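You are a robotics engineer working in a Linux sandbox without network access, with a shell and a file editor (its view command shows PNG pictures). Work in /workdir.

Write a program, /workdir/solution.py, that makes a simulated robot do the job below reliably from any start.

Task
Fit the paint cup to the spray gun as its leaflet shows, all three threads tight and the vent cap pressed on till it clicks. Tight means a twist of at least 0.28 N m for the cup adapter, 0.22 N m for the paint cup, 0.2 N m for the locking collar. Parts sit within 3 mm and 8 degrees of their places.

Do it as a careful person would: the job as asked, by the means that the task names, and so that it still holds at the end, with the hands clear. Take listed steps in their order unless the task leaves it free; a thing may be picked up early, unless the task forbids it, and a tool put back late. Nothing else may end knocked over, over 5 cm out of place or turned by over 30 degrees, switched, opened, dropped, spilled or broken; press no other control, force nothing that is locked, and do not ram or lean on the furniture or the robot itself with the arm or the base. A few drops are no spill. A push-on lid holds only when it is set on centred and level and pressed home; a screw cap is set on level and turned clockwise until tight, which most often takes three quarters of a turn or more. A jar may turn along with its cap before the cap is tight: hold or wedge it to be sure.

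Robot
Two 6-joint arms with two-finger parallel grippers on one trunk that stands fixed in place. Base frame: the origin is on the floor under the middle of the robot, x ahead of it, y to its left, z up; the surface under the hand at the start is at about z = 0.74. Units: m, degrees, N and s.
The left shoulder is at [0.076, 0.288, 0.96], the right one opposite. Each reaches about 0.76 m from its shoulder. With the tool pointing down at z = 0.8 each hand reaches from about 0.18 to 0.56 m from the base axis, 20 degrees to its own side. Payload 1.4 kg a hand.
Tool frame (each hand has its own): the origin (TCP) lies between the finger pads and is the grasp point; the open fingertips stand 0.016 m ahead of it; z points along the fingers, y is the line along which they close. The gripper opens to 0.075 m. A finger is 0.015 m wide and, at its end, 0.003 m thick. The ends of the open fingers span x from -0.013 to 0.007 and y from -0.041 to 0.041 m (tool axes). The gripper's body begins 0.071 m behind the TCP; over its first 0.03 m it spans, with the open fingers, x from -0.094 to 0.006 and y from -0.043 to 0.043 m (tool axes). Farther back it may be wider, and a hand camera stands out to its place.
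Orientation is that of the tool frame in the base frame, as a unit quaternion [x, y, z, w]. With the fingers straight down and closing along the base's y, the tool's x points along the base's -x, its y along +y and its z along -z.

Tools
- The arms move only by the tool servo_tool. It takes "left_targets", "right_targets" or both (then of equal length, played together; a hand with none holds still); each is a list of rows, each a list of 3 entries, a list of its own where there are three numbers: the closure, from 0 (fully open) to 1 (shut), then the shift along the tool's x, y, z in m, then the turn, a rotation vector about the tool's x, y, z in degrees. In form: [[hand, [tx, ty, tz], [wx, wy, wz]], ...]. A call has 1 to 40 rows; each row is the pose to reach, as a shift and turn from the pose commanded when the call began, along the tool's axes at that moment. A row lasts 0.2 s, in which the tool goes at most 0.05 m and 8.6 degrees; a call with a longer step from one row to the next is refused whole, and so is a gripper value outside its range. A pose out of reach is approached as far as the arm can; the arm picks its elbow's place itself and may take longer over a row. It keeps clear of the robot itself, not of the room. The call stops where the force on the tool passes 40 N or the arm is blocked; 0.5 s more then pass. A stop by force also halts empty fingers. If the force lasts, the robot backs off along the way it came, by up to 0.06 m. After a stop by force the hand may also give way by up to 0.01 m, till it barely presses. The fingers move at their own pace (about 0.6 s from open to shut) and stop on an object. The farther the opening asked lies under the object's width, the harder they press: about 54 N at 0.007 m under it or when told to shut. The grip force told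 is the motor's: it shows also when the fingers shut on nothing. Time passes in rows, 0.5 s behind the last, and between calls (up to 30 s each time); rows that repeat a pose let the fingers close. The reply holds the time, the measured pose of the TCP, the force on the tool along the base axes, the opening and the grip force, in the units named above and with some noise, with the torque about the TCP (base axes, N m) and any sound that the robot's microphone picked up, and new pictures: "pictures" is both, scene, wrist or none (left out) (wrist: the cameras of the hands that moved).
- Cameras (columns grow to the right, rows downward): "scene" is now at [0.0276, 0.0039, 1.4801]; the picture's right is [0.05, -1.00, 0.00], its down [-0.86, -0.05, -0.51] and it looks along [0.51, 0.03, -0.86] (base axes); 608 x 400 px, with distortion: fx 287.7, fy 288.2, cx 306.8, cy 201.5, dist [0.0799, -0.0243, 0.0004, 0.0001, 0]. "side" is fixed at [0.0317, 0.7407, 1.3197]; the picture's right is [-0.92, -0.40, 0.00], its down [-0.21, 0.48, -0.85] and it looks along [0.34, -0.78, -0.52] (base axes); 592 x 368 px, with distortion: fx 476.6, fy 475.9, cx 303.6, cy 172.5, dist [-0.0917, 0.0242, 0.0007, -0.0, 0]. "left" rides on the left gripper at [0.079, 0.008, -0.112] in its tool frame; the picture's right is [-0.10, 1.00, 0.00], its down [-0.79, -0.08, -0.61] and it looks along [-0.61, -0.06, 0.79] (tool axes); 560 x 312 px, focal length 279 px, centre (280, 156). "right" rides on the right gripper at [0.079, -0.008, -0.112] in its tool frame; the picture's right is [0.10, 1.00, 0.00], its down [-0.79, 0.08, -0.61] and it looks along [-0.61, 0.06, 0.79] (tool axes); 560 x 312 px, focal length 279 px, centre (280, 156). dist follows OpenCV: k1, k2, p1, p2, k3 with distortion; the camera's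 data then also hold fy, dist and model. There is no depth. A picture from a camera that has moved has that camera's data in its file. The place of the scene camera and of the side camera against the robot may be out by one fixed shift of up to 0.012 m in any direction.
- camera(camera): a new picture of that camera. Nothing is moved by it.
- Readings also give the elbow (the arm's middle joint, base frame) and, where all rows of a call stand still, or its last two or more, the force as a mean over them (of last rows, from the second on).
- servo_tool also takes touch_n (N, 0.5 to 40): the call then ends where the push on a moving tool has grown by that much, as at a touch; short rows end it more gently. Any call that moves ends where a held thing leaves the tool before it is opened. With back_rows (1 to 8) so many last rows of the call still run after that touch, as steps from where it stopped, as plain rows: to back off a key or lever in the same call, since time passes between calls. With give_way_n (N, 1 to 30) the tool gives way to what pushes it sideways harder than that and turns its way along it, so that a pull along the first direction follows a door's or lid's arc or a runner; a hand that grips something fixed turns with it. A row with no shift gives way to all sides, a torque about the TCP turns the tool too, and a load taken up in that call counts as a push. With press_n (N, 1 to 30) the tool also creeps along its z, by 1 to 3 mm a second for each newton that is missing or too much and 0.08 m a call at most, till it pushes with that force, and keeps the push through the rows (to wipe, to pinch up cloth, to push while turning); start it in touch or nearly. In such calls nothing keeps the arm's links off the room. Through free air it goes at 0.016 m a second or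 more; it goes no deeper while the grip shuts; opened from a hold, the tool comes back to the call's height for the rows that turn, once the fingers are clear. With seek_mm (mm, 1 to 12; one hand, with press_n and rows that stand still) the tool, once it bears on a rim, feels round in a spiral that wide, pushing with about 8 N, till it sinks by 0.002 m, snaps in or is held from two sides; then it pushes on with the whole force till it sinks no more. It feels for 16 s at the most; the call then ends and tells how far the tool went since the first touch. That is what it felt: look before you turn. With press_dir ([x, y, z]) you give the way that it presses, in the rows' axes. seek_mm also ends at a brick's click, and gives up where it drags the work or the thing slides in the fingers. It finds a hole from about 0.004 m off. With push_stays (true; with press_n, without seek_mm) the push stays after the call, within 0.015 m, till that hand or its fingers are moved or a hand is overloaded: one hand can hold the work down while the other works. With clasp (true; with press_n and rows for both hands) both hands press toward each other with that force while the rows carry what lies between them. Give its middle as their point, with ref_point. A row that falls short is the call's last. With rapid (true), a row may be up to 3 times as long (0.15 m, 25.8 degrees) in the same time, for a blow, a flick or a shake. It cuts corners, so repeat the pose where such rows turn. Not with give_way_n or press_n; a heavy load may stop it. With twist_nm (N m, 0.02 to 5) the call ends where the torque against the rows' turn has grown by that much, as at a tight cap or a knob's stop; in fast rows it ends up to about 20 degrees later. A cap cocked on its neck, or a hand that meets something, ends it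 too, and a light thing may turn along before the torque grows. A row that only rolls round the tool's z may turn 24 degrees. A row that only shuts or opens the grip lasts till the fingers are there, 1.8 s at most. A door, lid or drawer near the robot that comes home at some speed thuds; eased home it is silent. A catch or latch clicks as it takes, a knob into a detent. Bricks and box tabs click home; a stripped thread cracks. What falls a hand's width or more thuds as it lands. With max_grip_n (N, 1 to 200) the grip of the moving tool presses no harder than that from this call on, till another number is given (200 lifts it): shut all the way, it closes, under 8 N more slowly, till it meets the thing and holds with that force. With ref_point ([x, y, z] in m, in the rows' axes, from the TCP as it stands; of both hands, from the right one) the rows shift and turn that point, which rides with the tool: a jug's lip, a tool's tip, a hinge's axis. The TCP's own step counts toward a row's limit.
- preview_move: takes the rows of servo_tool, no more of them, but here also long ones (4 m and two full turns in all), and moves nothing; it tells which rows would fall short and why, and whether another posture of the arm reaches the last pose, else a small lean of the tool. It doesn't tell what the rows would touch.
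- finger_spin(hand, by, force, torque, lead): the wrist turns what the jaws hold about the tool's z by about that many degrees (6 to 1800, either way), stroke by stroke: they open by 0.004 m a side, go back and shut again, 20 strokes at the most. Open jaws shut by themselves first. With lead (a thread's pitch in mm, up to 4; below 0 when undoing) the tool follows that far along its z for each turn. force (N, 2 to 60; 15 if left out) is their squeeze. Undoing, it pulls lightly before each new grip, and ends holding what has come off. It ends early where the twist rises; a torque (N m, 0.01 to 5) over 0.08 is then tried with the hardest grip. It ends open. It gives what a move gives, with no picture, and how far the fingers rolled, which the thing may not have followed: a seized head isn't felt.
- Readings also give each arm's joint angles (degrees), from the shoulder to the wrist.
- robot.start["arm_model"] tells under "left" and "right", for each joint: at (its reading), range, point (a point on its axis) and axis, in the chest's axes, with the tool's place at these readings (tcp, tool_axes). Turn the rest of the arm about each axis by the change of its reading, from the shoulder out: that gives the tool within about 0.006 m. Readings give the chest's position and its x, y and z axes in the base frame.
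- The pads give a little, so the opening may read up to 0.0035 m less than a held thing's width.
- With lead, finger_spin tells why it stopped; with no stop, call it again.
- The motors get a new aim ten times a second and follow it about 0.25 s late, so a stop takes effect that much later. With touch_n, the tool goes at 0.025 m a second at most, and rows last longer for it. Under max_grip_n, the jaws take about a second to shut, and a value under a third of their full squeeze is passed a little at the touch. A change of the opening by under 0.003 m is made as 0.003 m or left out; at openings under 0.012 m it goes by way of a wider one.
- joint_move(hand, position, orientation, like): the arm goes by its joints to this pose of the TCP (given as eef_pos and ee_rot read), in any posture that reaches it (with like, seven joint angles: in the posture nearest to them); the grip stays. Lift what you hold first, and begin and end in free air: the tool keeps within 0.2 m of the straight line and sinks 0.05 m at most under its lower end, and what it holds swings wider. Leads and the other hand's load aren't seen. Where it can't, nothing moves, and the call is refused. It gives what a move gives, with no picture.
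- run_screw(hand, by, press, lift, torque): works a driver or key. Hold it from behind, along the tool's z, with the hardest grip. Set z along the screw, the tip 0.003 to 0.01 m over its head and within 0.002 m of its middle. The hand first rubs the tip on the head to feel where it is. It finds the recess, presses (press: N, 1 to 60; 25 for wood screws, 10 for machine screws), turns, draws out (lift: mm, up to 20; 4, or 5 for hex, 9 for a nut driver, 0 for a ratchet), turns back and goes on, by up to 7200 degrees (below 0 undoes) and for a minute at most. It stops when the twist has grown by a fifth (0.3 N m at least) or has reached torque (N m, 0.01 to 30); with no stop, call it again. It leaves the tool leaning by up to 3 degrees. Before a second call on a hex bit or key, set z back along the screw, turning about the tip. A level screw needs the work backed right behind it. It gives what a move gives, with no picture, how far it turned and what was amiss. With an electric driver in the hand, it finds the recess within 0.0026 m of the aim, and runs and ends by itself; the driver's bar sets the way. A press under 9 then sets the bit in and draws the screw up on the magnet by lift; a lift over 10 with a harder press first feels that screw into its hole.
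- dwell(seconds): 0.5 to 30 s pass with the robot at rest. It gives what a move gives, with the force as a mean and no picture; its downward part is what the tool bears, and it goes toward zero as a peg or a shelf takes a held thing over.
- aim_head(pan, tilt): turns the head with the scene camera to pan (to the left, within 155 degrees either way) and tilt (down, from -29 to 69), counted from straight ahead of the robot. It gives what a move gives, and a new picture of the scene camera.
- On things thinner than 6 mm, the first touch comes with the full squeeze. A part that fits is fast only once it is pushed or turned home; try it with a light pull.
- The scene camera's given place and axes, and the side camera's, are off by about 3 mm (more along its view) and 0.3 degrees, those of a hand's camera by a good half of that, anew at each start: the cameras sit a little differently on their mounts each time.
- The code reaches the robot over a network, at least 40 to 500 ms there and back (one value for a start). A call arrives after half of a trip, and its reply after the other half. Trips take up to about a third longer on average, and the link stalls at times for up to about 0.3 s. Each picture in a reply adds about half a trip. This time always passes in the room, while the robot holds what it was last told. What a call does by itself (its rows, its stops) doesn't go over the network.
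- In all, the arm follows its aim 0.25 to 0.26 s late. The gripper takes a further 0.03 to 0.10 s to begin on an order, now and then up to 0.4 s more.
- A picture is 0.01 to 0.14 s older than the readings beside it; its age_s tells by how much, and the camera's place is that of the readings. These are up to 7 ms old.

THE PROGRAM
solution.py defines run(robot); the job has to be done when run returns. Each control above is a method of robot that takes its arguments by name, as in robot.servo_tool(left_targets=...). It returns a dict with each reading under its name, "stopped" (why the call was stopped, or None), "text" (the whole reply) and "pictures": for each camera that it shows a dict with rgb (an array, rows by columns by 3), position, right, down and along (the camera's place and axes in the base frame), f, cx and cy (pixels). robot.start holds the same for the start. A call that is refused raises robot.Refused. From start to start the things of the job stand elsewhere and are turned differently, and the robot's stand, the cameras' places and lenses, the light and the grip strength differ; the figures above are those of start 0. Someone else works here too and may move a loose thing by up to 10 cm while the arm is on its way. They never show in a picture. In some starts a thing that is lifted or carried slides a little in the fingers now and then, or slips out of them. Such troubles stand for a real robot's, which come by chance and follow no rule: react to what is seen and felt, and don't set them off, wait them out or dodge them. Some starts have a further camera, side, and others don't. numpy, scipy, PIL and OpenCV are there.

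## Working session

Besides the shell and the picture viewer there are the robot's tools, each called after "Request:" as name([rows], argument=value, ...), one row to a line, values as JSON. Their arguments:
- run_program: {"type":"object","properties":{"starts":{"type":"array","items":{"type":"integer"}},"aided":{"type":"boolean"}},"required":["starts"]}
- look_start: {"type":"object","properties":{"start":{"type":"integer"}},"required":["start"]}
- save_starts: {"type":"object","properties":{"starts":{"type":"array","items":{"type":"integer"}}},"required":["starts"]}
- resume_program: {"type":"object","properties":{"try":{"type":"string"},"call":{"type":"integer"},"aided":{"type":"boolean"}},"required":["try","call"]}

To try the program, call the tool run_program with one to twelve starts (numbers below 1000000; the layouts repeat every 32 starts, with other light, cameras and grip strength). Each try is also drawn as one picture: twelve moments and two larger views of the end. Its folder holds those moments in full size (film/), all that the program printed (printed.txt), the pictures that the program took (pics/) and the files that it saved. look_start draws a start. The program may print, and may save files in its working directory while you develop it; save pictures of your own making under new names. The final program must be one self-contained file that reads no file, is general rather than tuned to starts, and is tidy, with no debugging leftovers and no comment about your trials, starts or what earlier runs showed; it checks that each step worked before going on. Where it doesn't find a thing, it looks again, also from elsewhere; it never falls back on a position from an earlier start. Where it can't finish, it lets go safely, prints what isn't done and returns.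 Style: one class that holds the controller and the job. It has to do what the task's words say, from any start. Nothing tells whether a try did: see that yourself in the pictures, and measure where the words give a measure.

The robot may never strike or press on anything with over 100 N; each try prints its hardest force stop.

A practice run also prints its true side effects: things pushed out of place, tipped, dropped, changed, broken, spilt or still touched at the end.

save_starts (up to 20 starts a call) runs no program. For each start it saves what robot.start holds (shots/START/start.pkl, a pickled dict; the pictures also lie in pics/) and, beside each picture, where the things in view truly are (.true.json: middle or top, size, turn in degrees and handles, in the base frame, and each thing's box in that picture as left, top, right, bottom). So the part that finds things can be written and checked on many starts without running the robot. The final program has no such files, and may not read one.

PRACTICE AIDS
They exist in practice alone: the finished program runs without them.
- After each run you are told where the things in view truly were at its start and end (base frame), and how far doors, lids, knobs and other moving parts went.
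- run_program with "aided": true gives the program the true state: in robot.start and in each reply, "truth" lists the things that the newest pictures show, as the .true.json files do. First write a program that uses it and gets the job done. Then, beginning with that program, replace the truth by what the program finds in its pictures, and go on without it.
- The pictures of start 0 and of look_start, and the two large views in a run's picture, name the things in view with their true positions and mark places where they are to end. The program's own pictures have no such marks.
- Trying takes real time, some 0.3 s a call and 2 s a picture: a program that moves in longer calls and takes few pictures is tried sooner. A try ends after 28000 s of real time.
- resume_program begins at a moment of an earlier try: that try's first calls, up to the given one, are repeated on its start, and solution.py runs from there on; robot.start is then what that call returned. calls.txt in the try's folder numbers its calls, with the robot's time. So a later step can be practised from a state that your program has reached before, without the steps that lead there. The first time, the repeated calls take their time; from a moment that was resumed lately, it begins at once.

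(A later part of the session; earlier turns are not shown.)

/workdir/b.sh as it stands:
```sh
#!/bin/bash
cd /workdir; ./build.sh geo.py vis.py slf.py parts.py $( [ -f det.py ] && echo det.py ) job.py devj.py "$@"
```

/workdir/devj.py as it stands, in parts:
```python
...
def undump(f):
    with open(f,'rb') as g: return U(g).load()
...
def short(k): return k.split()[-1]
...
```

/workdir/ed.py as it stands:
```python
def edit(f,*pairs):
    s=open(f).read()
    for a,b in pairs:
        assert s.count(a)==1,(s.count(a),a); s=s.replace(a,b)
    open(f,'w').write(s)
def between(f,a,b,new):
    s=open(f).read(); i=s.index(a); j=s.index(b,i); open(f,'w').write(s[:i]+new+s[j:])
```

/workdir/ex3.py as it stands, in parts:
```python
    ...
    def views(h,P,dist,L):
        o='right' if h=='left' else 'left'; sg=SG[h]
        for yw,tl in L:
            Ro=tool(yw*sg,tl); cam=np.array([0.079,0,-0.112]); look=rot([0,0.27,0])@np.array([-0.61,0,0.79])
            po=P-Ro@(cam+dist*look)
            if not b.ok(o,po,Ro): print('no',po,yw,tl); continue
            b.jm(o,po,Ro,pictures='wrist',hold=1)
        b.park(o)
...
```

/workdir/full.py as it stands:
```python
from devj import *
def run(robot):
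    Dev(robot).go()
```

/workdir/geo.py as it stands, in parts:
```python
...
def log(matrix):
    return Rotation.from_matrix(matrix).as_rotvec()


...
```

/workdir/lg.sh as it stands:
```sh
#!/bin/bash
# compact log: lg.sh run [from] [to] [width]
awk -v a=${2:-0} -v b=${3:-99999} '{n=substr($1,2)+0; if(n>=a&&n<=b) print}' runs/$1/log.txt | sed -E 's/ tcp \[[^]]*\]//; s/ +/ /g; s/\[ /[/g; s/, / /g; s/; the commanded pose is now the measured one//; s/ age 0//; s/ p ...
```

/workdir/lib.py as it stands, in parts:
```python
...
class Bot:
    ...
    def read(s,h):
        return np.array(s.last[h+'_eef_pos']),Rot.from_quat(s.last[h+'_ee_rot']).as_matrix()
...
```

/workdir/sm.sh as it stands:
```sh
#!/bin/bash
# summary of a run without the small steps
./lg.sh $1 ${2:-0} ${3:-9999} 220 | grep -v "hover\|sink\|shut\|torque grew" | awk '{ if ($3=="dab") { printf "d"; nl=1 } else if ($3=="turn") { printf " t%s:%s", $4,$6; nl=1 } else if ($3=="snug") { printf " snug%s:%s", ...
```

```bash
cd /workdir; ./b.sh full.py; python - <<'EOF'
import solution,inspect,re,builtins
# crude undefined-name check
import ast,symtable
src=open('solution.py').read()
def walk(t):
    for s in t.get_symbols():
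        if s.is_global() and s.is_referenced() and not hasattr(solution,s.get_name()) and not hasattr(builtins,s.get_name()): print('undefined',s.get_name(),'in',t.get_name())
    for c in t.get_children(): walk(c)
walk(symtable.symtable(src,'s','exec'))
for m in set(re.findall(r'self\.(\w+)\(',src)):
    if not hasattr(solution.Dev,m): print('no method',m)
EOF
```

```text
undefined k in top
undefined v in top
```

Request:
run_program(starts=[21,12,18,5,9,23,26,29,15,4,31,0], aided=true)

```text
start 21: the program ran to its end; ended at 2062 s after 1317 calls; force stops 0; side effects: none; picture: runs/023_start21/film.png
truly, at the start (base frame, m): sealing ring middle [0.429, -0.062, 0.753], turned -111.0 degrees; plug filter middle [0.509, 0.335, 0.761], turned 51.0 degrees; cup liner middle [0.433, 0.241, 0.771], turned 129.0 degrees; paint strainer middle [0.614, -0.04, 0.757], turned -151.0 degrees; cup lid middle [0.499, -0.288, 0.763], turned -70.0 degrees; cup adapter middle [0.448, -0.015, 0.762], turned 78.0 degrees; paint cup middle [0.567, -0.154, 0.78], turned -30.0 degrees; locking collar middle [0.603, -0.313, 0.767], turned -163.0 degrees; vent cap middle [0.518, -0.362, 0.75], turned 0.0 degrees; spray gun middle [0.547, -0.014, 0.817], turned -90.0 degrees
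truly, at the end (base frame, m): sealing ring middle [0.548, 0.003, 0.867], turned -104.0 degrees; plug filter middle [0.547, 0.004, 0.897], turned -10.0 degrees; cup liner middle [0.547, 0.004, 0.933], turned 60.0 degrees; paint strainer middle [0.547, 0.003, 0.955], turned 170.0 degrees; cup lid middle [0.548, 0.003, 0.972], turned -33.0 degrees; cup adapter middle [0.547, 0.003, 0.884], turned 92.0 degrees; paint cup middle [0.547, 0.003, 0.916], turned 7.0 degrees; locking collar middle [0.547, 0.003, 0.954], turned -144.0 degrees; vent cap middle [0.548, 0.003, 0.986], turned 46.0 degrees; spray gun middle [0.547, -0.014, 0.817], turned -90.0 degrees
The sealing ring is fitted.
Setback: the cup adapter slipped out of the fingers.
The cup adapter is fitted.
The plug filter is fitted.
The paint cup is fitted.
The cup liner is fitted.
The paint strainer is fitted.
The cup lid is fitted.
The locking collar is fitted.
The vent cap is fitted.

start 12: the program ran to its end; ended at 2301 s after 1273 calls; force stops 0; side effects: none; picture: runs/023_start12/film.png
truly, at the start (base frame, m): sealing ring middle [0.398, -0.038, 0.753], turned 30.0 degrees; plug filter middle [0.511, 0.296, 0.761], turned 100.0 degrees; cup liner middle [0.635, 0.024, 0.771], turned 131.0 degrees; paint strainer middle [0.475, -0.295, 0.757], turned -65.0 degrees; cup lid middle [0.406, -0.183, 0.763], turned 178.0 degrees; cup adapter middle [0.673, 0.245, 0.757], turned 58.0 degrees; paint cup middle [0.504, 0.375, 0.78], turned 140.0 degrees; locking collar middle [0.435, 0.079, 0.767], turned 87.0 degrees; vent cap middle [0.538, -0.215, 0.756], turned 111.0 degrees; gun parts board middle [0.527, 0.053, 0.791], turned -90.0 degrees; spray gun middle [0.547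, 0.036, 0.817], turned -90.0 degrees
truly, at the end (base frame, m): sealing ring middle [0.547, 0.054, 0.867], turned 78.0 degrees; plug filter middle [0.547, 0.053, 0.897], turned 67.0 degrees; cup liner middle [0.548, 0.054, 0.933], turned 82.0 degrees; paint strainer middle [0.548, 0.053, 0.955], turned -23.0 degrees; cup lid middle [0.548, 0.053, 0.972], turned -111.0 degrees; cup adapter middle [0.547, 0.054, 0.884], turned -21.0 degrees; paint cup middle [0.547, 0.054, 0.916], turned 108.0 degrees; locking collar middle [0.547, 0.054, 0.954], turned 126.0 degrees; vent cap middle [0.538, -0.215, 0.756], turned 111.0 degrees; spray gun middle [0.547, 0.036, 0.817], turned -90.0 degrees; gun parts board middle [0.527, 0.053, 0.791], turned -90.0 degrees; spray gun leaflet middle [0.828, 0.124, 0.873], turned -91.0 degrees
The sealing ring is fitted.
The cup adapter is fitted.
The plug filter is fitted.
The paint cup is fitted.
Setback: the cup liner is no longer where it was.
Setback: the cup liner is no longer where it was.
Setback: the cup liner is no longer where it was.
Setback: the cup liner is no longer where it was.
Setback: the cup liner is no longer where it was.
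The cup liner is fitted.
The paint strainer is fitted.
The cup lid is fitted.
capped

start 18: the program ran to its end; ended at 1890 s after 1096 calls; force stops 0; side effects: none; picture: runs/023_start18/film.png
truly, at the start (base frame, m): sealing ring middle [0.37, -0.028, 0.753], turned -24.0 degrees; plug filter middle [0.515, 0.161, 0.761], turned 20.0 degrees; cup liner middle [0.444, 0.126, 0.771], turned 86.0 degrees; paint strainer middle [0.356, -0.342, 0.757], turned 59.0 degrees; cup lid middle [0.333, -0.26, 0.759], turned -108.0 degrees; cup adapter middle [0.604, 0.073, 0.762], turned -29.0 degrees; paint cup middle [0.349, 0.228, 0.78], turned -173.0 degrees; locking collar middle [0.572, -0.12, 0.767], turned -16.0 degrees; vent cap middle [0.557, -0.035, 0.756], turned 40.0 degrees; spray gun middle [0.497, -0.014, 0.817], turned -90.0 degrees; gun parts board middle [0.477, 0.003, 0.791], turned -90.0 degrees; spray gun leaflet middle [0.745, 0.082, 0.873], turned -90.0 degrees
truly, at the end (base frame, m): sealing ring middle [0.497, 0.003, 0.867], turned 31.0 degrees; plug filter middle [0.497, 0.003, 0.897], turned 13.0 degrees; cup liner middle [0.497, 0.004, 0.933], turned 26.0 degrees; paint strainer middle [0.498, 0.004, 0.955], turned 169.0 degrees; cup lid middle [0.498, 0.004, 0.972], turned -148.0 degrees; cup adapter middle [0.497, 0.003, 0.884], turned -88.0 degrees; paint cup middle [0.497, 0.003, 0.916], turned 160.0 degrees; locking collar middle [0.497, 0.003, 0.954], turned -18.0 degrees; vent cap middle [0.498, 0.003, 0.987], turned 34.0 degrees; spray gun middle [0.497, -0.014, 0.817], turned -90.0 degrees; gun parts board middle [0.477, 0.003, 0.791], turned -90.0 degrees
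Setback: the vent cap is no longer where it was.
Setback: the sealing ring is no longer where it was.
The sealing ring is fitted.
The cup adapter is fitted.
The plug filter is fitted.
The paint cup is fitted.
The cup liner is fitted.
The paint strainer is fitted.
The cup lid is fitted.
The locking collar is fitted.
Setback: the right hand did not get to its place.
Setback: the right hand did not get to its place.
Setback: the right hand did not get to its place.
The vent cap is fitted.

start 5: the program ran to its end; ended at 2083 s after 1160 calls; force stops 0; side effects: none; picture: runs/023_start5/film.png
truly, at the start (base frame, m): sealing ring middle [0.463, 0.211, 0.753], turned -108.0 degrees; plug filter middle [0.523, 0.427, 0.761], turned -97.0 degrees; cup liner middle [0.467, 0.47, 0.767], turned -146.0 degrees; paint strainer middle [0.567, -0.257, 0.754], turned 16.0 degrees; cup lid middle [0.58, -0.029, 0.763], turned 118.0 degrees; cup adapter middle [0.424, 0.357, 0.762], turned 100.0 degrees; paint cup middle [0.647, 0.068, 0.767], turned -147.0 degrees; locking collar middle [0.417, 0.062, 0.767], turned -149.0 degrees; vent cap middle [0.425, -0.098, 0.756], turned 2.0 degrees; spray gun middle [0.497, 0.086, 0.817], turned -90.0 degrees; gun parts board middle [0.477, 0.103, 0.791], turned -90.0 degrees
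truly, at the end (base frame, m): sealing ring middle [0.497, 0.103, 0.867], turned -109.0 degrees; plug filter middle [0.497, 0.103, 0.897], turned -123.0 degrees; cup liner middle [0.498, 0.103, 0.933], turned 73.0 degrees; paint strainer middle [0.498, 0.104, 0.955], turned 136.0 degrees; cup lid middle [0.497, 0.104, 0.972], turned 118.0 degrees; cup adapter middle [0.497, 0.104, 0.884], turned 117.0 degrees; paint cup middle [0.497, 0.104, 0.916], turned 179.0 degrees; locking collar middle [0.497, 0.104, 0.954], turned 143.0 degrees; vent cap middle [0.498, 0.104, 0.987], turned -43.0 degrees; spray gun middle [0.497, 0.086, 0.817], turned -90.0 degrees; gun parts board middle [0.477, 0.103, 0.791], turned -90.0 degrees
The sealing ring is fitted.
Setback: the cup adapter turns without getting tight.
The cup adapter is fitted.
The plug filter is fitted.
The paint cup is fitted.
The cup liner is fitted.
The paint strainer is fitted.
The cup lid is fitted.
The locking collar is fitted.
The vent cap is fitted.

start 9: the program ran to its end; ended at 1752 s after 1036 calls; force stops 0; side effects: none; picture: runs/023_start9/film.png
truly, at the start (base frame, m): sealing ring middle [0.428, 0.366, 0.744], turned 52.0 degrees; plug filter middle [0.523, 0.124, 0.746], turned 111.0 degrees; cup liner middle [0.323, 0.15, 0.771], turned 166.0 degrees; paint strainer middle [0.239, -0.325, 0.755], turned 64.0 degrees; cup lid middle [0.326, -0.311, 0.763], turned -134.0 degrees; cup adapter middle [0.481, 0.274, 0.762], turned -174.0 degrees; paint cup middle [0.3, 0.035, 0.78], turned 54.0 degrees; locking collar middle [0.473, -0.34, 0.767], turned 24.0 degrees; vent cap middle [0.336, -0.084, 0.756], turned -157.0 degrees; spray gun middle [0.397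, -0.014, 0.817], turned -90.0 degrees; gun parts board middle [0.377, 0.003, 0.791], turned -90.0 degrees; spray gun leaflet middle [0.633, 0.038, 0.873], turned -89.0 degrees
truly, at the end (base frame, m): sealing ring middle [0.397, 0.003, 0.867], turned -178.0 degrees; plug filter middle [0.398, 0.004, 0.897], turned 10.0 degrees; cup liner middle [0.398, 0.004, 0.933], turned -137.0 degrees; paint strainer middle [0.398, 0.004, 0.955], turned -8.0 degrees; cup lid middle [0.398, 0.004, 0.972], turned -74.0 degrees; cup adapter middle [0.397, 0.004, 0.884], turned -92.0 degrees; paint cup middle [0.397, 0.004, 0.916], turned 94.0 degrees; locking collar middle [0.397, 0.004, 0.954], turned 61.0 degrees; vent cap middle [0.398, 0.004, 0.986], turned -155.0 degrees; spray gun middle [0.397, -0.014, 0.817], turned -90.0 degrees; gun parts board middle [0.377, 0.003, 0.791], turned -90.0 degrees
The sealing ring is fitted.
The cup adapter is fitted.
Setback: neither hand can get at the plug filter.
The plug filter is fitted.
The paint cup is fitted.
The cup liner is fitted.
The paint strainer is fitted.
The cup lid is fitted.
The locking collar is fitted.
The vent cap is fitted.

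start 23: the program ran to its end; ended at 1909 s after 1315 calls; force stops 0; side effects: none; picture: runs/023_start23/film.png
truly, at the start (base frame, m): sealing ring middle [0.542, 0.016, 0.753], turned 132.0 degrees; plug filter middle [0.375, 0.125, 0.761], turned -20.0 degrees; cup liner middle [0.392, 0.346, 0.771], turned 112.0 degrees; paint strainer middle [0.505, -0.213, 0.757], turned -125.0 degrees; cup lid middle [0.421, -0.269, 0.763], turned -13.0 degrees; cup adapter middle [0.486, 0.16, 0.762], turned 46.0 degrees; paint cup middle [0.38, -0.038, 0.78], turned -125.0 degrees; locking collar middle [0.303, -0.025, 0.767], turned -179.0 degrees; vent cap middle [0.333, -0.331, 0.747], turned -43.0 degrees; spray gun middle [0.447, 0.036, 0.817], turned -90.0 degrees; gun parts board middle [0.427, 0.053, 0.791], turned -90.0 degrees
truly, at the end (base frame, m): sealing ring middle [0.447, 0.054, 0.867], turned 73.0 degrees; plug filter middle [0.447, 0.054, 0.897], turned -43.0 degrees; cup liner middle [0.447, 0.053, 0.933], turned 81.0 degrees; paint strainer middle [0.447, 0.054, 0.955], turned -140.0 degrees; cup lid middle [0.448, 0.054, 0.972], turned 13.0 degrees; cup adapter middle [0.447, 0.054, 0.884], turned -69.0 degrees; paint cup middle [0.447, 0.054, 0.916], turned 172.0 degrees; locking collar middle [0.447, 0.054, 0.954], turned 90.0 degrees; vent cap middle [0.448, 0.054, 0.986], turned 145.0 degrees; spray gun middle [0.447, 0.036, 0.817], turned -90.0 degrees; gun parts board middle [0.427, 0.053, 0.791], turned -90.0 degrees
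The sealing ring is fitted.
Setback: the cup adapter turns without getting tight.
The cup adapter is fitted.
The plug filter is fitted.
The paint cup is fitted.
The cup liner is fitted.
The paint strainer is fitted.
The cup lid is fitted.
The locking collar is fitted.
The vent cap is fitted.

start 26: the program ran to its end; ended at 1444 s after 882 calls; force stops 0; side effects: none; picture: runs/023_start26/film.png
truly, at the start (base frame, m): sealing ring middle [0.482, 0.086, 0.753], turned -11.0 degrees; plug filter middle [0.37, 0.258, 0.761], turned 79.0 degrees; cup liner middle [0.526, 0.227, 0.767], turned 15.0 degrees; paint strainer middle [0.37, 0.171, 0.757], turned 80.0 degrees; cup lid middle [0.351, -0.191, 0.763], turned -155.0 degrees; cup adapter middle [0.442, 0.154, 0.762], turned -8.0 degrees; paint cup middle [0.283, 0.462, 0.767], turned -127.0 degrees; locking collar middle [0.256, -0.271, 0.767], turned -108.0 degrees; vent cap middle [0.209, -0.018, 0.747], turned 2.0 degrees; spray gun middle [0.397, 0.036, 0.817], turned -90.0 degrees; gun parts board middle [0.377, 0.053, 0.791], turned -90.0 degrees; spray gun leaflet middle [0.642, -0.067, 0.873], turned -93.0 degrees
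truly, at the end (base frame, m): sealing ring middle [0.397, 0.053, 0.867], turned -122.0 degrees; plug filter middle [0.397, 0.054, 0.897], turned 1.0 degrees; cup liner middle [0.398, 0.054, 0.933], turned -14.0 degrees; paint strainer middle [0.398, 0.054, 0.955], turned -31.0 degrees; cup lid middle [0.398, 0.054, 0.972], turned -90.0 degrees; cup adapter middle [0.397, 0.054, 0.884], turned 174.0 degrees; paint cup middle [0.397, 0.054, 0.916], turned 118.0 degrees; locking collar middle [0.397, 0.054, 0.954], turned -141.0 degrees; vent cap middle [0.209, -0.018, 0.747], turned 2.0 degrees; spray gun middle [0.397, 0.036, 0.817], turned -90.0 degrees; gun parts board middle [0.377, 0.053, 0.791], turned -90.0 degrees; spray gun leaflet middle [0.642, -0.067, 0.873], turned -93.0 degrees
The sealing ring is fitted.
The cup adapter is fitted.
The plug filter is fitted.
The paint cup is fitted.
The cup liner is fitted.
The paint strainer is fitted.
The cup lid is fitted.
The locking collar is fitted.
Setback: neither hand can get at the vent cap.
Setback: neither hand can get at the vent cap.
Setback: neither hand can get at the vent cap.
Setback: neither hand can get at the vent cap.
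Setback: neither hand can get at the vent cap.
Setback: neither hand can get at the vent cap.
Setback: neither hand can get at the vent cap.
capped

start 29: the program ran to its end; ended at 1800 s after 1119 calls; force stops 0; side effects: none; picture: runs/023_start29/film.png
truly, at the start (base frame, m): sealing ring middle [0.45, -0.149, 0.753], turned 51.0 degrees; plug filter middle [0.366, 0.082, 0.761], turned 113.0 degrees; cup liner middle [0.384, -0.01, 0.771], turned 35.0 degrees; paint strainer middle [0.407, -0.21, 0.757], turned -23.0 degrees; cup lid middle [0.593, -0.028, 0.763], turned -21.0 degrees; cup adapter middle [0.356, 0.153, 0.762], turned 66.0 degrees; paint cup middle [0.672, 0.287, 0.766], turned 95.0 degrees; locking collar middle [0.476, -0.331, 0.767], turned -166.0 degrees; vent cap middle [0.551, -0.344, 0.756], turned -113.0 degrees; spray gun middle [0.497, -0.014, 0.817], turned -90.0 degrees; gun parts board middle [0.477, 0.003, 0.791], turned -90.0 degrees
truly, at the end (base frame, m): sealing ring middle [0.498, 0.003, 0.867], turned 49.0 degrees; plug filter middle [0.497, 0.003, 0.897], turned 91.0 degrees; cup liner middle [0.497, 0.004, 0.933], turned 2.0 degrees; paint strainer middle [0.497, 0.004, 0.955], turned 12.0 degrees; cup lid middle [0.498, 0.004, 0.972], turned -64.0 degrees; cup adapter middle [0.497, 0.003, 0.884], turned -35.0 degrees; paint cup middle [0.497, 0.003, 0.916], turned -9.0 degrees; locking collar middle [0.497, 0.003, 0.954], turned -148.0 degrees; vent cap middle [0.498, 0.003, 0.987], turned -42.0 degrees; spray gun middle [0.497, -0.014, 0.817], turned -90.0 degrees; gun parts board middle [0.477, 0.003, 0.791], turned -90.0 degrees
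The sealing ring is fitted.
The cup adapter is fitted.
The plug filter is fitted.
The paint cup is fitted.
The cup liner is fitted.
The paint strainer is fitted.
The cup lid is fitted.
The locking collar is fitted.
The vent cap is fitted.

start 15: the program ran to its end; ended at 1432 s after 1005 calls; force stops 0; side effects: none; picture: runs/023_start15/film.png
truly, at the start (base frame, m): sealing ring middle [0.579, 0.019, 0.753], turned 113.0 degrees; plug filter middle [0.334, 0.321, 0.752], turned 28.0 degrees; cup liner middle [0.402, 0.379, 0.771], turned 18.0 degrees; paint strainer middle [0.602, -0.166, 0.757], turned -115.0 degrees; cup lid middle [0.417, 0.058, 0.763], turned 164.0 degrees; cup adapter middle [0.427, 0.251, 0.762], turned -80.0 degrees; paint cup middle [0.565, 0.197, 0.78], turned 164.0 degrees; locking collar middle [0.368, -0.221, 0.767], turned 88.0 degrees; vent cap middle [0.579, 0.134, 0.756], turned -5.0 degrees; spray gun middle [0.497, 0.086, 0.817], turned -90.0 degrees; gun parts board middle [0.477, 0.103, 0.791], turned -90.0 degrees
truly, at the end (base frame, m): sealing ring middle [0.497, 0.103, 0.867], turned 85.0 degrees; plug filter middle [0.497, 0.103, 0.897], turned -77.0 degrees; cup liner middle [0.497, 0.103, 0.933], turned -27.0 degrees; paint strainer middle [0.497, 0.103, 0.955], turned -118.0 degrees; cup lid middle [0.498, 0.103, 0.972], turned 147.0 degrees; cup adapter middle [0.497, 0.103, 0.884], turned -114.0 degrees; paint cup middle [0.497, 0.103, 0.916], turned 120.0 degrees; locking collar middle [0.497, 0.103, 0.954], turned 136.0 degrees; vent cap middle [0.498, 0.103, 0.986], turned 45.0 degrees; spray gun middle [0.497, 0.086, 0.817], turned -90.0 degrees; gun parts board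 middle [0.477, 0.103, 0.791], turned -90.0 degrees
The sealing ring is fitted.
The cup adapter is fitted.
The plug filter is fitted.
The paint cup is fitted.
The cup liner is fitted.
The paint strainer is fitted.
The cup lid is fitted.
The locking collar is fitted.
The vent cap is fitted.

start 4: the program ran to its end; ended at 1903 s after 1039 calls; force stops 0; side effects: none; picture: runs/023_start4/film.png
truly, at the start (base frame, m): sealing ring middle [0.463, 0.169, 0.753], turned -56.0 degrees; plug filter middle [0.289, 0.086, 0.761], turned 178.0 degrees; cup liner middle [0.337, 0.351, 0.771], turned 131.0 degrees; paint strainer middle [0.499, -0.193, 0.757], turned -7.0 degrees; cup lid middle [0.33, -0.093, 0.763], turned 57.0 degrees; cup adapter middle [0.395, 0.147, 0.762], turned 95.0 degrees; paint cup middle [0.251, 0.025, 0.78], turned -136.0 degrees; locking collar middle [0.496, -0.101, 0.767], turned -81.0 degrees; vent cap middle [0.46, -0.274, 0.756], turned 125.0 degrees; spray gun middle [0.397, 0.036, 0.817], turned -90.0 degrees; gun parts board middle [0.377, 0.053, 0.791], turned -90.0 degrees; spray gun leaflet middle [0.661, 0.047, 0.873], turned -91.0 degrees
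truly, at the end (base frame, m): sealing ring middle [0.397, 0.053, 0.867], turned -107.0 degrees; plug filter middle [0.398, 0.054, 0.897], turned 137.0 degrees; cup liner middle [0.398, 0.053, 0.933], turned 16.0 degrees; cup lid middle [0.398, 0.054, 0.972], turned 54.0 degrees; cup adapter middle [0.397, 0.054, 0.884], turned 96.0 degrees; paint cup middle [0.397, 0.054, 0.916], turned -51.0 degrees; locking collar middle [0.397, 0.054, 0.954], turned -42.0 degrees; vent cap middle [0.398, 0.054, 0.986], turned -147.0 degrees; spray gun middle [0.397, 0.036, 0.817], turned -90.0 degrees; gun parts board middle [0.377, 0.053, 0.791], turned -90.0 degrees
The sealing ring is fitted.
The cup adapter is fitted.
The plug filter is fitted.
The paint cup is fitted.
The cup liner is fitted.
The paint strainer is fitted.
The cup lid is fitted.
The locking collar is fitted.
The vent cap is fitted.

start 31: the program ran to its end; ended at 1381 s after 905 calls; force stops 0; side effects: none; picture: runs/023_start31/film.png
truly, at the start (base frame, m): sealing ring middle [0.404, -0.059, 0.753], turned 110.0 degrees; plug filter middle [0.27, 0.397, 0.761], turned -17.0 degrees; cup liner middle [0.422, 0.23, 0.771], turned 73.0 degrees; paint strainer middle [0.278, -0.024, 0.757], turned -7.0 degrees; cup lid middle [0.342, -0.264, 0.763], turned -147.0 degrees; cup adapter middle [0.355, -0.067, 0.762], turned -101.0 degrees; paint cup middle [0.489, 0.076, 0.78], turned 131.0 degrees; locking collar middle [0.284, 0.145, 0.767], turned -8.0 degrees; vent cap middle [0.478, -0.022, 0.756], turned 162.0 degrees; spray gun middle [0.397, 0.036, 0.817], turned -90.0 degrees; gun parts board middle [0.377, 0.053, 0.791], turned -90.0 degrees; spray gun leaflet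 middle [0.65, 0.07, 0.873], turned -93.0 degrees
truly, at the end (base frame, m): sealing ring middle [0.397, 0.054, 0.867], turned 48.0 degrees; plug filter middle [0.397, 0.053, 0.897], turned -106.0 degrees; cup liner middle [0.397, 0.054, 0.933], turned 23.0 degrees; paint strainer middle [0.398, 0.054, 0.955], turned 21.0 degrees; cup lid middle [0.398, 0.054, 0.972], turned -71.0 degrees; cup adapter middle [0.397, 0.054, 0.884], turned -149.0 degrees; paint cup middle [0.397, 0.054, 0.916], turned 101.0 degrees; locking collar middle [0.397, 0.054, 0.954], turned -108.0 degrees; vent cap middle [0.398, 0.054, 0.986], turned 102.0 degrees; spray gun middle [0.397, 0.036, 0.817], turned -90.0 degrees; gun parts board middle [0.377, 0.053, 0.791], turned -90.0 degrees
The sealing ring is fitted.
The cup adapter is fitted.
The plug filter is fitted.
The paint cup is fitted.
The cup liner is fitted.
The paint strainer is fitted.
The cup lid is fitted.
The locking collar is fitted.
The vent cap is fitted.

start 0: the program ran to its end; ended at 2060 s after 1234 calls; force stops 0; side effects: none; picture: runs/023_start0/film.png
truly, at the start (base frame, m): sealing ring middle [0.29, 0.251, 0.749], turned 40.0 degrees; plug filter middle [0.33, 0.12, 0.761], turned -85.0 degrees; cup liner middle [0.452, 0.273, 0.771], turned -126.0 degrees; paint strainer middle [0.389, -0.105, 0.757], turned -171.0 degrees; cup lid middle [0.539, -0.361, 0.763], turned 162.0 degrees; cup adapter middle [0.538, 0.262, 0.762], turned 148.0 degrees; paint cup middle [0.542, 0.11, 0.78], turned 45.0 degrees; locking collar middle [0.377, -0.265, 0.767], turned 24.0 degrees; vent cap middle [0.568, -0.122, 0.751], turned -69.0 degrees; spray gun middle [0.447, -0.064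, 0.817], turned -90.0 degrees; gun parts board middle [0.427, -0.047, 0.791], turned -90.0 degrees; spray gun leaflet middle [0.698, -0.136, 0.873], turned -88.0 degrees
truly, at the end (base frame, m): sealing ring middle [0.448, -0.047, 0.867], turned -116.0 degrees; plug filter middle [0.447, -0.047, 0.897], turned -50.0 degrees; cup liner middle [0.447, -0.046, 0.933], turned -160.0 degrees; paint strainer middle [0.448, -0.046, 0.955], turned 163.0 degrees; cup lid middle [0.448, -0.046, 0.972], turned 132.0 degrees; cup adapter middle [0.447, -0.047, 0.884], turned 93.0 degrees; paint cup middle [0.447, -0.047, 0.916], turned -20.0 degrees; locking collar middle [0.447, -0.047, 0.954], turned 73.0 degrees; vent cap middle [0.448, -0.046, 0.986], turned -49.0 degrees; spray gun middle [0.447, -0.064, 0.817], turned -90.0 degrees; gun parts board middle [0.427, -0.047, 0.791], turned -90.0 degrees
The sealing ring is fitted.
The cup adapter is fitted.
The plug filter is fitted.
The paint cup is fitted.
Setback: the cup liner slipped out of the fingers.
The cup liner is fitted.
The paint strainer is fitted.
The cup lid is fitted.
The locking collar is fitted.
The vent cap is fitted.
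```

```bash
cd /workdir; cp job.py old/job_023.py; for s in 21 12 18 5 9 23 26 29 15 4 31 0; do echo "$s: $(grep -h 'SETBACK\|END' runs/023_start$s/log.txt | sed 's/SETBACK//' | cut -c1-62 | tr '\n' ';' | cut -c1-500)"; done; grep -h '   >' runs/023_start*/log.txt | sed -E 's/^\[[0-9 ]*\]//; s/[0-9.]+/N/g' | cut -c1-130 | sort | uniq -c | sort -rn | head -30
```

```text
21: [163 274]  the cup adapter slipped out of the fingers;[1317 2062] END real 3266;
12: [861 1451]  the cup liner is no longer where it was;[874 1500]  the cup liner is no longer where it was;[887 1550]  the cup liner is no longer where it was;[900 1599]  the cup liner is no longer where it was;[915 1650]  the cup liner is no longer where it was;[1273 2301] END real 3740;
18: [71 159]  the vent cap is no longer where it was;[80 177]  the sealing ring is no longer where it was;[991 1698]  the right hand did not get to its place;[1005 1728]  the right hand did not get to its place;[1019 1758]  the right hand did not get to its place;[1096 1890] END real 2950;
5: [341 655]  the cup adapter turns without getting tight;[1160 2082] END real 3365;
9: [295 503]  neither hand can get at the plug filter;[1036 1751] END real 2937;
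23: [338 552]  the cup adapter turns without getting tight;[1315 1909] END real 3269;
26: [844 1249]  neither hand can get at the vent cap;[850 1278]  neither hand can get at the vent cap;[856 1307]  neither hand can get at the vent cap;[862 1336]  neither hand can get at the vent cap;[868 1365]  neither hand can get at the vent cap;[874 1393]  neither hand can get at the vent cap;[880 1422]  neither hand can get at the vent cap;[882 1444] END real 2567;
29: [1119 1800] END real 2979;
15: [1005 1432] END real 2419;
4: [1039 1903] END real 3128;
31: [905 1381] END real 2386;
0: [626 1038]  the cup liner slipped out of the fingers;[1234 2060] END real 3346;
    143     > stopped in row N (left hand): the torque grew by the amount asked; the commanded pose is now the measured one
     22     > stopped in row N (right hand): the torque grew by the amount asked; the commanded pose is now the measured one
     10     > heard: snap
      4     > right hand out of reach, approached as far as the arm can: row N (row N: the arm would meet the other arm; short by N m and 
      2     > stopped in row N (left hand): the held thing left the tool; the commanded pose is now the measured one
      1     > stopped in row N (right hand): the held thing left the tool; the commanded pose is now the measured one
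      1     > stopped in row N (left hand): the arm was blocked (arm near the other arm); the commanded pose is now the measured one
      1     > heard: thud | stopped in row N (left hand): the held thing left the tool; the commanded pose is now the measured one
```

```bash
cd /workdir; for s in 21 12 18 5 9 23 26 29 15 4 31 0; do echo "--- $s"; ./sm.sh 023_start$s | grep '^ t\|^ T\|^ snug\|turning' | sed -E 's/^\[[0-9 ]*\] turning//; s/ level [0-9.]*//; s/:0\./:./g; s/:-0\./:-./g; s/T([0-9]+)\.[0-9]/T\1/g' | tr '\n' ' ' | sed -E 's/ (left|right) pitch/\n\1/g' | cut -c1-420; echo; done
```

```text
--- 21

left 40 arc 110.0  t110:.08 t219:.07 t329:.10 t439:.08 t549:.10 t659:.05 t769:.08 t879:.04 t988:.09 t1081:.03 snugF:.07 t1082:-.06 snugF:.06 t1085:-.11 snugF:.11 t1090:-.08 snugF:.06 t1094:-.15 snugF:.11 t1095:-.08 snugF:.10 t1096:-.15 snugT:.11 T2:.15 T6:.22 T9:.27 T12:.36 T13:.35 T15:.28 T17:.36 T19:.35 T21:.32 T22:.28 T25:.32 T27:.28 T30:.26 T33:.39 T34:.34 T36:.36 T38:.37 T38:.37 T40:.38 T42:.36 T42:.39 T44:.36 T
left 40 arc 95.0  t94:.06 t188:.12 t282:.03 t376:.10 t470:.04 t564:.13 t658:.07 t708:-.14 snugF:.10 t711:-.18 snugT:.14 T2:.25 T4:.29 T5:.26 T7:.32 T8:.32 T10:.32 T11:.30 T13:.33 T14:.32 T15:.44 
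left 45 arc 95.0  t94:.08 t188:.06 t283:-.03 t378:.08 t472:.09 t567:.05 t661:.06 t704:-.09 snugT:.15 T2:.21 T4:.23 T6:.26 T7:.27 T8:.24 T10:.28 T12:.28 T13:.29 T15:.24 T16:.27 T17:.26 T19:.28 T21:.27 T22:.25 T24:.40 

--- 12

left 30 arc 115.0  t115:.05 t230:.06 t344:.07 t460:.04 t574:.05 t690:-.04 t805:.06 t920:.05 t1034:.06 t1096:-.05 snugF:.08 t1146:.12 t1149:-.07 snugF:.10 t1171:-.07 snugF:.07 t1189:-.00 snugF:.05 t1211:-.04 snugF:.09 t1249:.08 t1251:-.09 snugF:.10 t1275:-.03 snugF:.03 t1290:-.06 snugT:.08 T2:.16 T6:.19 T9:.30 T10:.32 T13:.31 T14:.30 T16:.33 T18:.32 T19:.27 T22:.35 T23:.33 T24:.35 T26:.28 T29:.21 T32:.21 T36:.13 T40:.
left 35 arc 105.0  t104:.08 t208:.09 t312:.11 t416:.09 t520:.00 t624:.11 t701:-.16 snugT:.15 T2:.22 T5:.30 T6:.25 T8:.25 T10:.26 T12:.31 T14:.31 T16:.25 T18:.33 T19:.37 T20:.50 
left 40 arc 110.0  t110:.08 t219:.07 t329:.13 t439:.12 t549:.08 t658:.09 

--- 18

right 30 arc 130.0  t130:.08 t260:.08 t390:.09 t520:.04 t650:.02 t779:.05 t909:.09 t1039:.07 t1084:-.11 snugF:.06 t1091:-.03 snugF:.06 t1163:.13 t1165:-.04 snugF:-.01 t1168:-.06 snugF:.10 t1170:-.09 snugF:.11 t1192:-.06 snugF:.03 t1194:-.06 snugF:.05  t1232:.01 snugF:-.00 t1275:-.01 t1277:-.09 snugF:.01 t1285:-.07 snugF:.06 t1287:-.07 snugF:.04 t1288:-.06 snugF:.07 t1289:-.19 snugT:.10 T2:.23 T5:.24 T8:.24 T11:.27 T1
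left 35 arc 115.0  t114:.06 t228:.10 t343:.09 t456:.13 t571:.05 t685:.07 t704:-.04 snugT:.15 T3:.16 T6:.26 T8:.21 T10:.27 T12:.27 T13:.24 T16:.31 T18:.29 T19:.28 T21:.24 T23:.28 T24:.44 
left 35 arc 105.0  t105:.06 t209:.09 t313:.08 t418:.07 t523:.07 t628:.12 t706:-.16 snugF:.11 t710:-.17 snugT:.14 T2:.21 T4:.29 T6:.26 T7:.28 T9:.27 T10:.27 T12:.27 T13:.28 T15:.40 

--- 5

left 10 arc 165.0  t165:.05 t330:.04 t494:.01 t659:.08 t823:.04 t988:.05 t1093:-.08 snugF:.05 t1098:-.04 snugF:.07 t1141:-.04 snugF:.08 t1144:-.00 snugF:.09 t1163:-.02 snugF:.07 t1208:-.08 snugF:.09 t1226:-.07 snugF:.08 t1248:-.08 snugF:.10 t1290:-.02 snugF:.07 t1292:-.06 snugF:.04 t1316:-.08 snugF:.11 t1359:-.05 snugF:.10 t1401:-.08 snugF:.06 t1443:-.07 snugF:.06 t1444:-.07 snugF:.10 t1469:-.06 snugF:.07  t1563:-.04
left 10 arc 165.0  t2:-.08 snugT:.10 T2:.21 T5:.22 T8:.29 T9:.35 T11:.35 T13:.32 T14:.34 T16:.32 T17:.34 T18:.37 T20:.39 T21:.38 T23:.46 
left 20 arc 130.0  t129:.07 t258:.07 t388:-.02 t517:.07 t647:.11 t708:-.16 snugF:.12 t713:-.15 snugT:.15 T2:.25 T4:.18 T7:.28 T8:.31 T9:.32 T11:.28 T12:.26 T14:.35 T15:.48 
left 25 arc 120.0  t121:.09 t240:.08 t360:.10 t480:.10 t599:.07 t718:-.05 snugF:.11 t720:-.19 snugF:.11 t724:-.28 snugT:.14 T2:.22 T4:.30 T5:.28 T7:.30 T9:.31 T10:.30 T11:.46 

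--- 9

left 5 arc 200.0  t200:.04 t399:.01 t599:.02 t799:.03 t999:.06 t1078:-.02 snugT:.10 T2:.11 T6:.08 T10:.17 T13:.19 T17:.25 T18:.30 T20:.28 T22:.34 T23:.32 T25:.32 T26:.32 T28:.36 T29:.40 
right 10 arc 155.0  t154:.03 t309:.04 t463:.08 t617:.08 t702:-.14 snugT:.11 T2:.15 T5:.28 T6:.19 T9:.22 T11:.27 T13:.29 T14:.27 T15:.26 T17:.28 T19:.29 T20:.28 T21:.29 T23:.27 T24:.43 
left 20 arc 130.0  t130:.05 t259:.06 t389:.09 t518:.08 t648:.05 t708:-.14 snugT:.13 T2:.20 T4:.26 T6:.18 T8:.25 T9:.28 T11:.24 T13:.29 T14:.25 T16:.26 T17:.31 T19:.27 T20:.27 T21:.27 T23:.33 T24:.45 

--- 23

left 5 arc 200.0  t200:.01 t400:.06 t600:.03 t800:.05 t1000:.07 t1092:-.05 snugF:.09 t1097:-.06 snugF:.06 t1143:-.07 snugF:.11 t1186:-.02 snugF:.04 t1197:-.08 snugF:.07 t1242:-.05 snugF:.00 t1284:-.01 snugF:.10 t1377:.12 t1391:-.03 snugF:.07 t1436:-.09 snugF:.06 t1478:-.05 snugF:.09 t1520:-.09 snugF:.04 t1562:-.04 snugF:.07 t1575:-.06 snugF:.06 t1620:-.07 snugF:.05 t1662:-.05 snugF:.09 t1754:.15 t1769:-.03 snugF:.07 
left 5 arc 200.0  t16:.01 snugT:.08 T2:.20 T5:.19 T10:.11 T13:.17 T17:.24 T19:.31 T20:.27 T23:.30 T25:.29 T26:.33 T28:.31 T30:.35 T31:.35 T32:.34 T34:.32 T35:.35 T37:.36 T38:.35 T39:.35 T42:.27 T45:.21 T47:.29 T49:.35 T50:.36 T52:.35 T53:.35 T55:.37 T56:.37 T58:.34 T60:.34 T61:.29 T64:.24 T68:.19 T70:.28 t22:-.06 snugT:.14 T2:.20 T5:.29 T7:.30 T8:.32 T10:.36 T11:.35 T13:.34 T14:.37 T16:.34 T17:.32 T18:.32 T20:.31 T22
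left 15 arc 120.0  t120:.12 t239:.11 t359:.05 t478:.06 t598:.06 t706:-.13 snugT:.13 T2:.27 T3:.21 T5:.22 T8:.22 T10:.30 T11:.28 T13:.26 T14:.27 T16:.29 T17:.25 T19:.29 T20:.28 T21:.44 
left 20 arc 115.0  t115:.08 t230:.06 t344:.09 t459:.07 t574:.07 t688:.10 t709:-.13 snugF:.09 t712:-.22 snugT:.18 T2:.29 T3:.30 T4:.26 T6:.25 T7:.26 T9:.30 T10:.29 T12:.34 T13:.46 

--- 26

left 0 arc 200.0  t200:.08 t400:.04 t600:.05 t800:.04 t1000:.08 t1081:-.05 snugF:.07 t1087:-.10 snugF:.02 t1092:-.03 snugT:.09 T2:.26 T4:.23 T7:.20 T10:.28 T12:.33 T13:.32 T14:.35 T16:.30 T17:.33 T19:.34 T21:.21 T24:.32 T25:.29 T27:.32 T28:.35 T30:.39 T31:.37 T33:.37 T34:.41 
left 5 arc 200.0  t200:.09 t400:.04 t600:.05 t701:-.17 snugT:.12 T2:.19 T4:.28 T6:.28 T7:.21 T9:.29 T11:.27 T12:.22 T14:.24 T16:.28 T17:.26 T19:.26 T21:.28 T22:.30 T23:.26 T25:.28 T26:.28 T28:.30 T29:.32 T30:.36 
left 5 arc 200.0  t200:.08 t400:.09 t599:.07 t703:-.14 snugT:.17 T2:.15 T5:.25 T7:.24 T9:.25 T10:.28 T12:.24 T13:.26 T15:.28 T17:.26 T18:.25 T20:.30 T22:.29 T23:.31 T24:.38 

--- 29

left 30 arc 120.0  t119:.08 t239:.08 t359:.04 t479:.05 t599:.05 t719:.04 t838:.07 t958:.07 t1078:.02 t1088:-.06 snugF:.05 t1092:-.05 snugF:.06 t1113:-.02 snugF:.09 t1114:-.03 snugF:.09 t1116:-.03 snugF:.04 t1117:-.05 snugF:.07 t1126:-.02 snugT:.10 T2:.18 T5:.27 T8:.30 T10:.28 T12:.25 T15:.29 T16:.32 T18:.29 T20:.36 T21:.33 T23:.35 T24:.31 T26:.33 T27:.30 T29:.35 T31:.28 T33:.33 T35:.27 T37:.31 T39:.34 T40:.37 T42:.35
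left 35 arc 115.0  t115:.11 t229:.06 t344:.12 t458:.12 t572:.08 t687:.09 t704:.01 snugF:.13 t710:-.15 snugT:.13 T2:.20 T5:.21 T8:.31 T10:.25 T12:.28 T14:.29 T16:.26 T18:.36 T19:.38 T20:.42 
left 35 arc 100.0  t100:.13 t199:.05 t299:.10 t398:.11 t497:.06 t597:.06 t696:.01 t710:-.11 snugT:.20 T3:.22 T4:.25 T6:.27 T7:.27 T9:.24 T10:.27 T12:.26 T14:.21 T16:.28 T17:.26 T19:.25 T20:.28 T21:.24 T22:.45 

--- 15

left 15 arc 145.0  t145:.05 t290:.06 t435:.03 t580:.07 t726:.07 t870:.03 t1015:.05 t1081:-.07 snugF:.06 t1094:-.02 snugF:.06 t1096:-.08 snugF:.08 t1117:-.02 snugF:.07 t1121:-.10 snugF:.03 t1130:-.07 snugF:.05 t1133:-.06 snugF:.07 t1137:-.05 snugF:.02 t1150:-.12 snugF:.08 t1155:-.04 snugF:.06 t1165:.03 snugT:.07 T2:.11 T6:.20 T9:.31 T10:.28 T13:.34 T14:.33 T15:.34 T17:.33 T18:.32 T20:.36 T21:.30 T23:.25 T27:.18 T31:.2
left 20 arc 115.0  t115:.10 t230:.09 t344:.07 t459:.07 t573:.05 t688:.06 t704:-.06 snugF:.13 t709:-.09 snugF:.12 t711:-.21 snugF:.10 t713:-.19 snugF:.12 t715:-.24 snugF:.10 t716:-.09 snugT:.18 T1:.28 T2:.37 
left 30 arc 120.0  t120:.08 t240:.07 t360:.06 t481:.07 t601:.06 t702:-.18 snugF:.07 t705:-.24 snugF:.10 t707:-.22 snugT:.13 T2:.27 T3:.28 T5:.23 T7:.23 T9:.23 T11:.23 T12:.25 T14:.43 

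--- 4

left 10 arc 170.0  t170:.02 t340:.02 t509:.04 t679:.02 t848:.04 t1018:.02 t1083:-.04 snugF:.01 t1088:-.04 snugF:.07 t1108:-.02 snugF:.07 t1132:-.04 snugF:.05 t1149:-.04 snugF:.09 t1173:-.07 snugT:.07 T2:.13 T6:.33 T7:.23 T10:.23 T12:.30 T13:.29 T14:.34 T17:.31 T18:.31 T19:.29 T21:.33 T22:.38 T24:.38 T25:.42 
left 20 arc 130.0  t130:.06 t260:.08 t390:.09 t519:.08 t649:.08 t705:-.13 snugF:.11 t706:-.18 snugF:.09 t708:-.22 snugF:.09 t709:-.14 snugT:.16 T2:.25 T4:.24 T6:.30 T7:.34 T9:.34 T11:.42 
left 25 arc 115.0  t115:.04 t230:.08 t345:.02 t460:.03 t574:.10 t689:.05 t707:-.13 snugT:.09 T2:.23 T4:.20 T5:.24 T7:.26 T8:.24 T10:.24 T11:.23 T13:.26 T14:.28 T15:.24 T17:.26 T19:.25 T20:.26 T21:.29 T23:.46 

--- 31

left 0 arc 200.0  t200:.05 t400:.04 t600:.02 t800:.08 t1000:.05 t1080:-.04 snugF:.08 t1128:-.08 snugF:.10 t1173:-.05 snugF:.06 t1192:.11 t1195:-.15 snugF:.07 t1208:-.05 snugF:.10 t1231:-.06 snugF:.05 t1236:-.06 snugF:.07 t1245:-.07 snugF:.09 t1270:-.07 snugT:.14 T1:.31 T3:.23 T6:.31 T7:.27 T10:.32 T10:.34 T12:.31 T13:.33 T15:.30 T17:.38 T18:.39 T20:.42 
left 5 arc 200.0  t200:.02 t399:.01 t599:.02 t704:-.16 snugT:.11 T2:.16 T4:.25 T5:.17 T8:.21 T10:.23 T11:.28 T12:.27 T14:.26 T16:.25 T18:.26 T19:.29 T20:.27 T22:.25 T23:.27 T25:.28 T26:.32 T27:.33 T29:.36 
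left 10 arc 160.0  t159:.06 t319:.08 t478:.04 t637:.07 t705:-.14 snugT:.10 T2:.23 T4:.20 T6:.24 T8:.23 T9:.29 T11:.23 T13:.26 T14:.27 T16:.29 T17:.27 T19:.26 T20:.28 T22:.29 T23:.37 

--- 0

right 10 arc 145.0  t144:.04 t288:.04 t433:.01 t577:.04 t721:.06 t866:.06 t1011:.04 t1092:.00 snugF:.06 t1097:-.12 snugF:.01 t1143:-.04 snugF:.07 t1146:-.06 snugF:.01 t1147:-.10 snugT:.12 T1:.31 T3:.21 T6:.23 T8:.30 T11:.27 T13:.28 T14:.30 T16:.29 T18:.34 T20:.30 T21:.37 T22:.33 T24:.37 T25:.40 
right 20 arc 125.0  t125:.09 t250:.02 t374:.04 t499:.10 t624:.07 t702:-.15 snugT:.11 T2:.20 T5:.22 T7:.23 T9:.17 T12:.25 T14:.28 T15:.31 T17:.24 T19:.29 T21:.28 T22:.26 T23:.42 
right 30 arc 125.0  t124:.10 t249:.05 t374:.12 t499:.10 t624:.12 t706:-.14 snugF:.10 t711:-.13 snugF:.13 t712:-.14 snugT:.17 T1:.25 T4:.33 T5:.25 T7:.37 T8:.42 
```

```bash
cd /workdir; cat > q4.py <<'EOF'
from devj import *
import glob,sys
for d in sorted(glob.glob(f'runs/{sys.argv[1]}_start*')):
    L=open(d+'/log.txt').read().split('\n'); vs=undump(d+'/views.pkl'); out=[]
    for name in ('cup adapter','paint cup','locking collar'):
        ns=[int(l.split()[0][1:]) for l in L if f'inspect {short(name)} ' in l and '[' in l]
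        ys=[[v for v in vs if v.n<=n][-1].T[name] for n in ns]
        out.append(short(name)+' '+' '.join(f"{y['centre'][2]*1000:.0f}:{(ys[0]['yaw']-y['yaw']+180)%360-180:.0f}" for y in ys)+f" end {(ys[0]['yaw']-vs[-1].T[name]['yaw']+180)%360-180:.0f}" if ys else '')
    print(d[5:],' | '.join(out))
EOF
python q4.py 023; python q4.py 022; for s in 21 12 18 23 29 15; do echo "--- $s"; ./sm.sh 023_start$s | grep '^ t\|^ T\|^ snug\|turning\|===' | awk '/====/{p=($0~/adapter/)} p' | grep -o ' T[0-9.]*:[0-9.-]*' | sed -E 's/:0\./:/; s/T([0-9]+)\.[0-9]/\1/' | tr -d '\n'; echo; done
```

```text
023_start0 adapter 887:0 884:19 end 26 | cup 920:0 916:3 end 7 | collar 960:0 954:3 end 3
023_start12 adapter 887:0 884:36 end 37 | cup 920:0 916:2 end 1 | collar 960:0 end 0
023_start15 adapter 887:0 884:19 end 23 | cup 920:0 916:2 end 4 | collar 960:0 954:3 end 3
023_start18 adapter 887:0 884:23 end 30 | cup 920:0 916:5 end 7 | collar 960:0 954:3 end 3
023_start21 adapter 887:0 884:34 end 37 | cup 920:0 916:2 end 3 | collar 960:0 954:0 end 0
023_start23 adapter 887:0 884:6 884:30 end 34 | cup 920:0 916:2 end 3 | collar 960:0 954:2 end 2
023_start26 adapter 887:0 884:18 end 28 | cup 920:0 916:7 end 11 | collar 960:0 954:5 end 5
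023_start29 adapter 887:0 884:24 end 32 | cup 920:0 920:0 916:5 end 9 | collar 960:0 954:3 end 3
023_start31 adapter 887:0 884:18 end 28 | cup 920:0 916:8 end 11 | collar 960:0 954:3 end 3
023_start4 adapter 887:0 884:17 end 28 | cup 920:0 916:7 end 11 | collar 960:0 954:4 end 4
023_start5 adapter 887:0 884:6 884:21 end 24 | cup 920:0 916:4 end 5 | collar 960:0 954:11 end 11
023_start9 adapter 887:0 884:16 end 27 | cup 920:0 916:5 end 11 | collar 960:0 954:7 end 7
022_start1 adapter 887:0 884:18 end 28 | cup 920:0 916:7 end 10 | collar 960:0 954:4 end 4
022_start17 adapter 887:0 884:22 end 28 | cup 920:0 916:3 end 6 | collar 960:0 954:3 end 3
022_start2 adapter 887:0 884:18 end 26 | cup 920:0 916:6 end 8 | collar 960:0 954:3 end 3
022_start31 adapter 887:0 884:19 end 19 |  | 
022_start4 adapter 887:0 884:21 end 20 | cup 766:0 766:0 766:0 766:0 766:0 766:0 766:0 766:0 end 0 | 
022_start7 adapter 887:0 884:19 end 28 | cup 920:0 916:9 end 11 | collar 960:0 954:2 end 2
--- 21
 2:15 6:22 9:27 12:36 13:35 15:28 17:36 19:35 21:32 22:28 25:32 27:28 30:26 33:39 34:34 36:36 38:37 38:37 40:38 42:36 42:39 44:36 46:34 48:33 49:36 51:32 53:29 56:29 59:24 62:22 66:24 69:33 70:38 2:29 4:36 6:31 8:31 10:34 12:29 14:25 18:26 20:23 24:27 26:37 28:30 30:38 31:39 33:33 35:34 37:32 38:31 41:25 44:30 46:37 48:34 49:40 51:38 52:38 53:39 55:36 57:35 58:32 60:38 62:30 65:27 67:18 71:26 2:33 4:36 5:36 6:35 7:34 9:36 11:34 12:35 14:37 16:33 18:32 20:35 21:34 23:30 25:26 29:27 31:29 33:35 34:36 36:35 37:38 38:44 39:52
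--- 12
 2:16 6:19 9:30 10:32 13:31 14:30 16:33 18:32 19:27 22:35 23:33 24:35 26:28 29:21 32:21 36:13 40:15 44:23 46:32 48:32 50:30 52:37 52:36 54:35 56:34 58:30 59:25 63:20 66:33 68:29 69:32 71:33 2:15 6:28 8:32 10:33 11:34 12:34 14:33 15:30 17:33 19:36 21:21 24:29 26:30 27:35 29:37 30:37 32:34 33:36 35:41 36:36 38:33 40:32 42:28 44:24 48:15 52:20 55:20 58:35 59:33 61:35 62:35 64:35 65:35 67:31 69:32 71:25 2:20 6:20 10:23 12:35 13:31 15:31 17:31 18:39 20:37 21:38 23:34 24:34 26:26 29:24 32:31 33:35 35:37 36:36 38:39 39:36 41:38 42:37 44:38 45:33 47:34 48:31 51:12 55:21 58:27 60:33 61:30 64:32 65:35 66:33 68:44
--- 18
 2:23 5:24 8:24 11:27 14:34 15:29 17:36 19:34 21:24 24:33 26:33 26:33 28:39 30:35 31:39 33:38 34:40 36:38 37:41 39:44
--- 23
 2:20 5:19 10:11 13:17 17:24 19:31 20:27 23:30 25:29 26:33 28:31 30:35 31:35 32:34 34:32 35:35 37:36 38:35 39:35 42:27 45:21 47:29 49:35 50:36 52:35 53:35 55:37 56:37 58:34 60:34 61:29 64:24 68:19 70:28 2:20 5:29 7:30 8:32 10:36 11:35 13:34 14:37 16:34 17:32 18:32 20:31 22:23 25:21 29:17 33:18 36:30 38:34 39:33 41:32 42:35 43:35 45:37 47:34 49:32 50:29 52:22 55:33 56:24 59:34 60:36 62:40 63:42
--- 29
 2:18 5:27 8:30 10:28 12:25 15:29 16:32 18:29 20:36 21:33 23:35 24:31 26:33 27:30 29:35 31:28 33:33 35:27 37:31 39:34 40:37 42:35 43:37 44:37 46:41
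--- 15
 2:11 6:20 9:31 10:28 13:34 14:33 15:34 17:33 18:32 20:36 21:30 23:25 27:18 31:22 34:21 36:25 39:37 40:33 42:36 43:34 45:43
```

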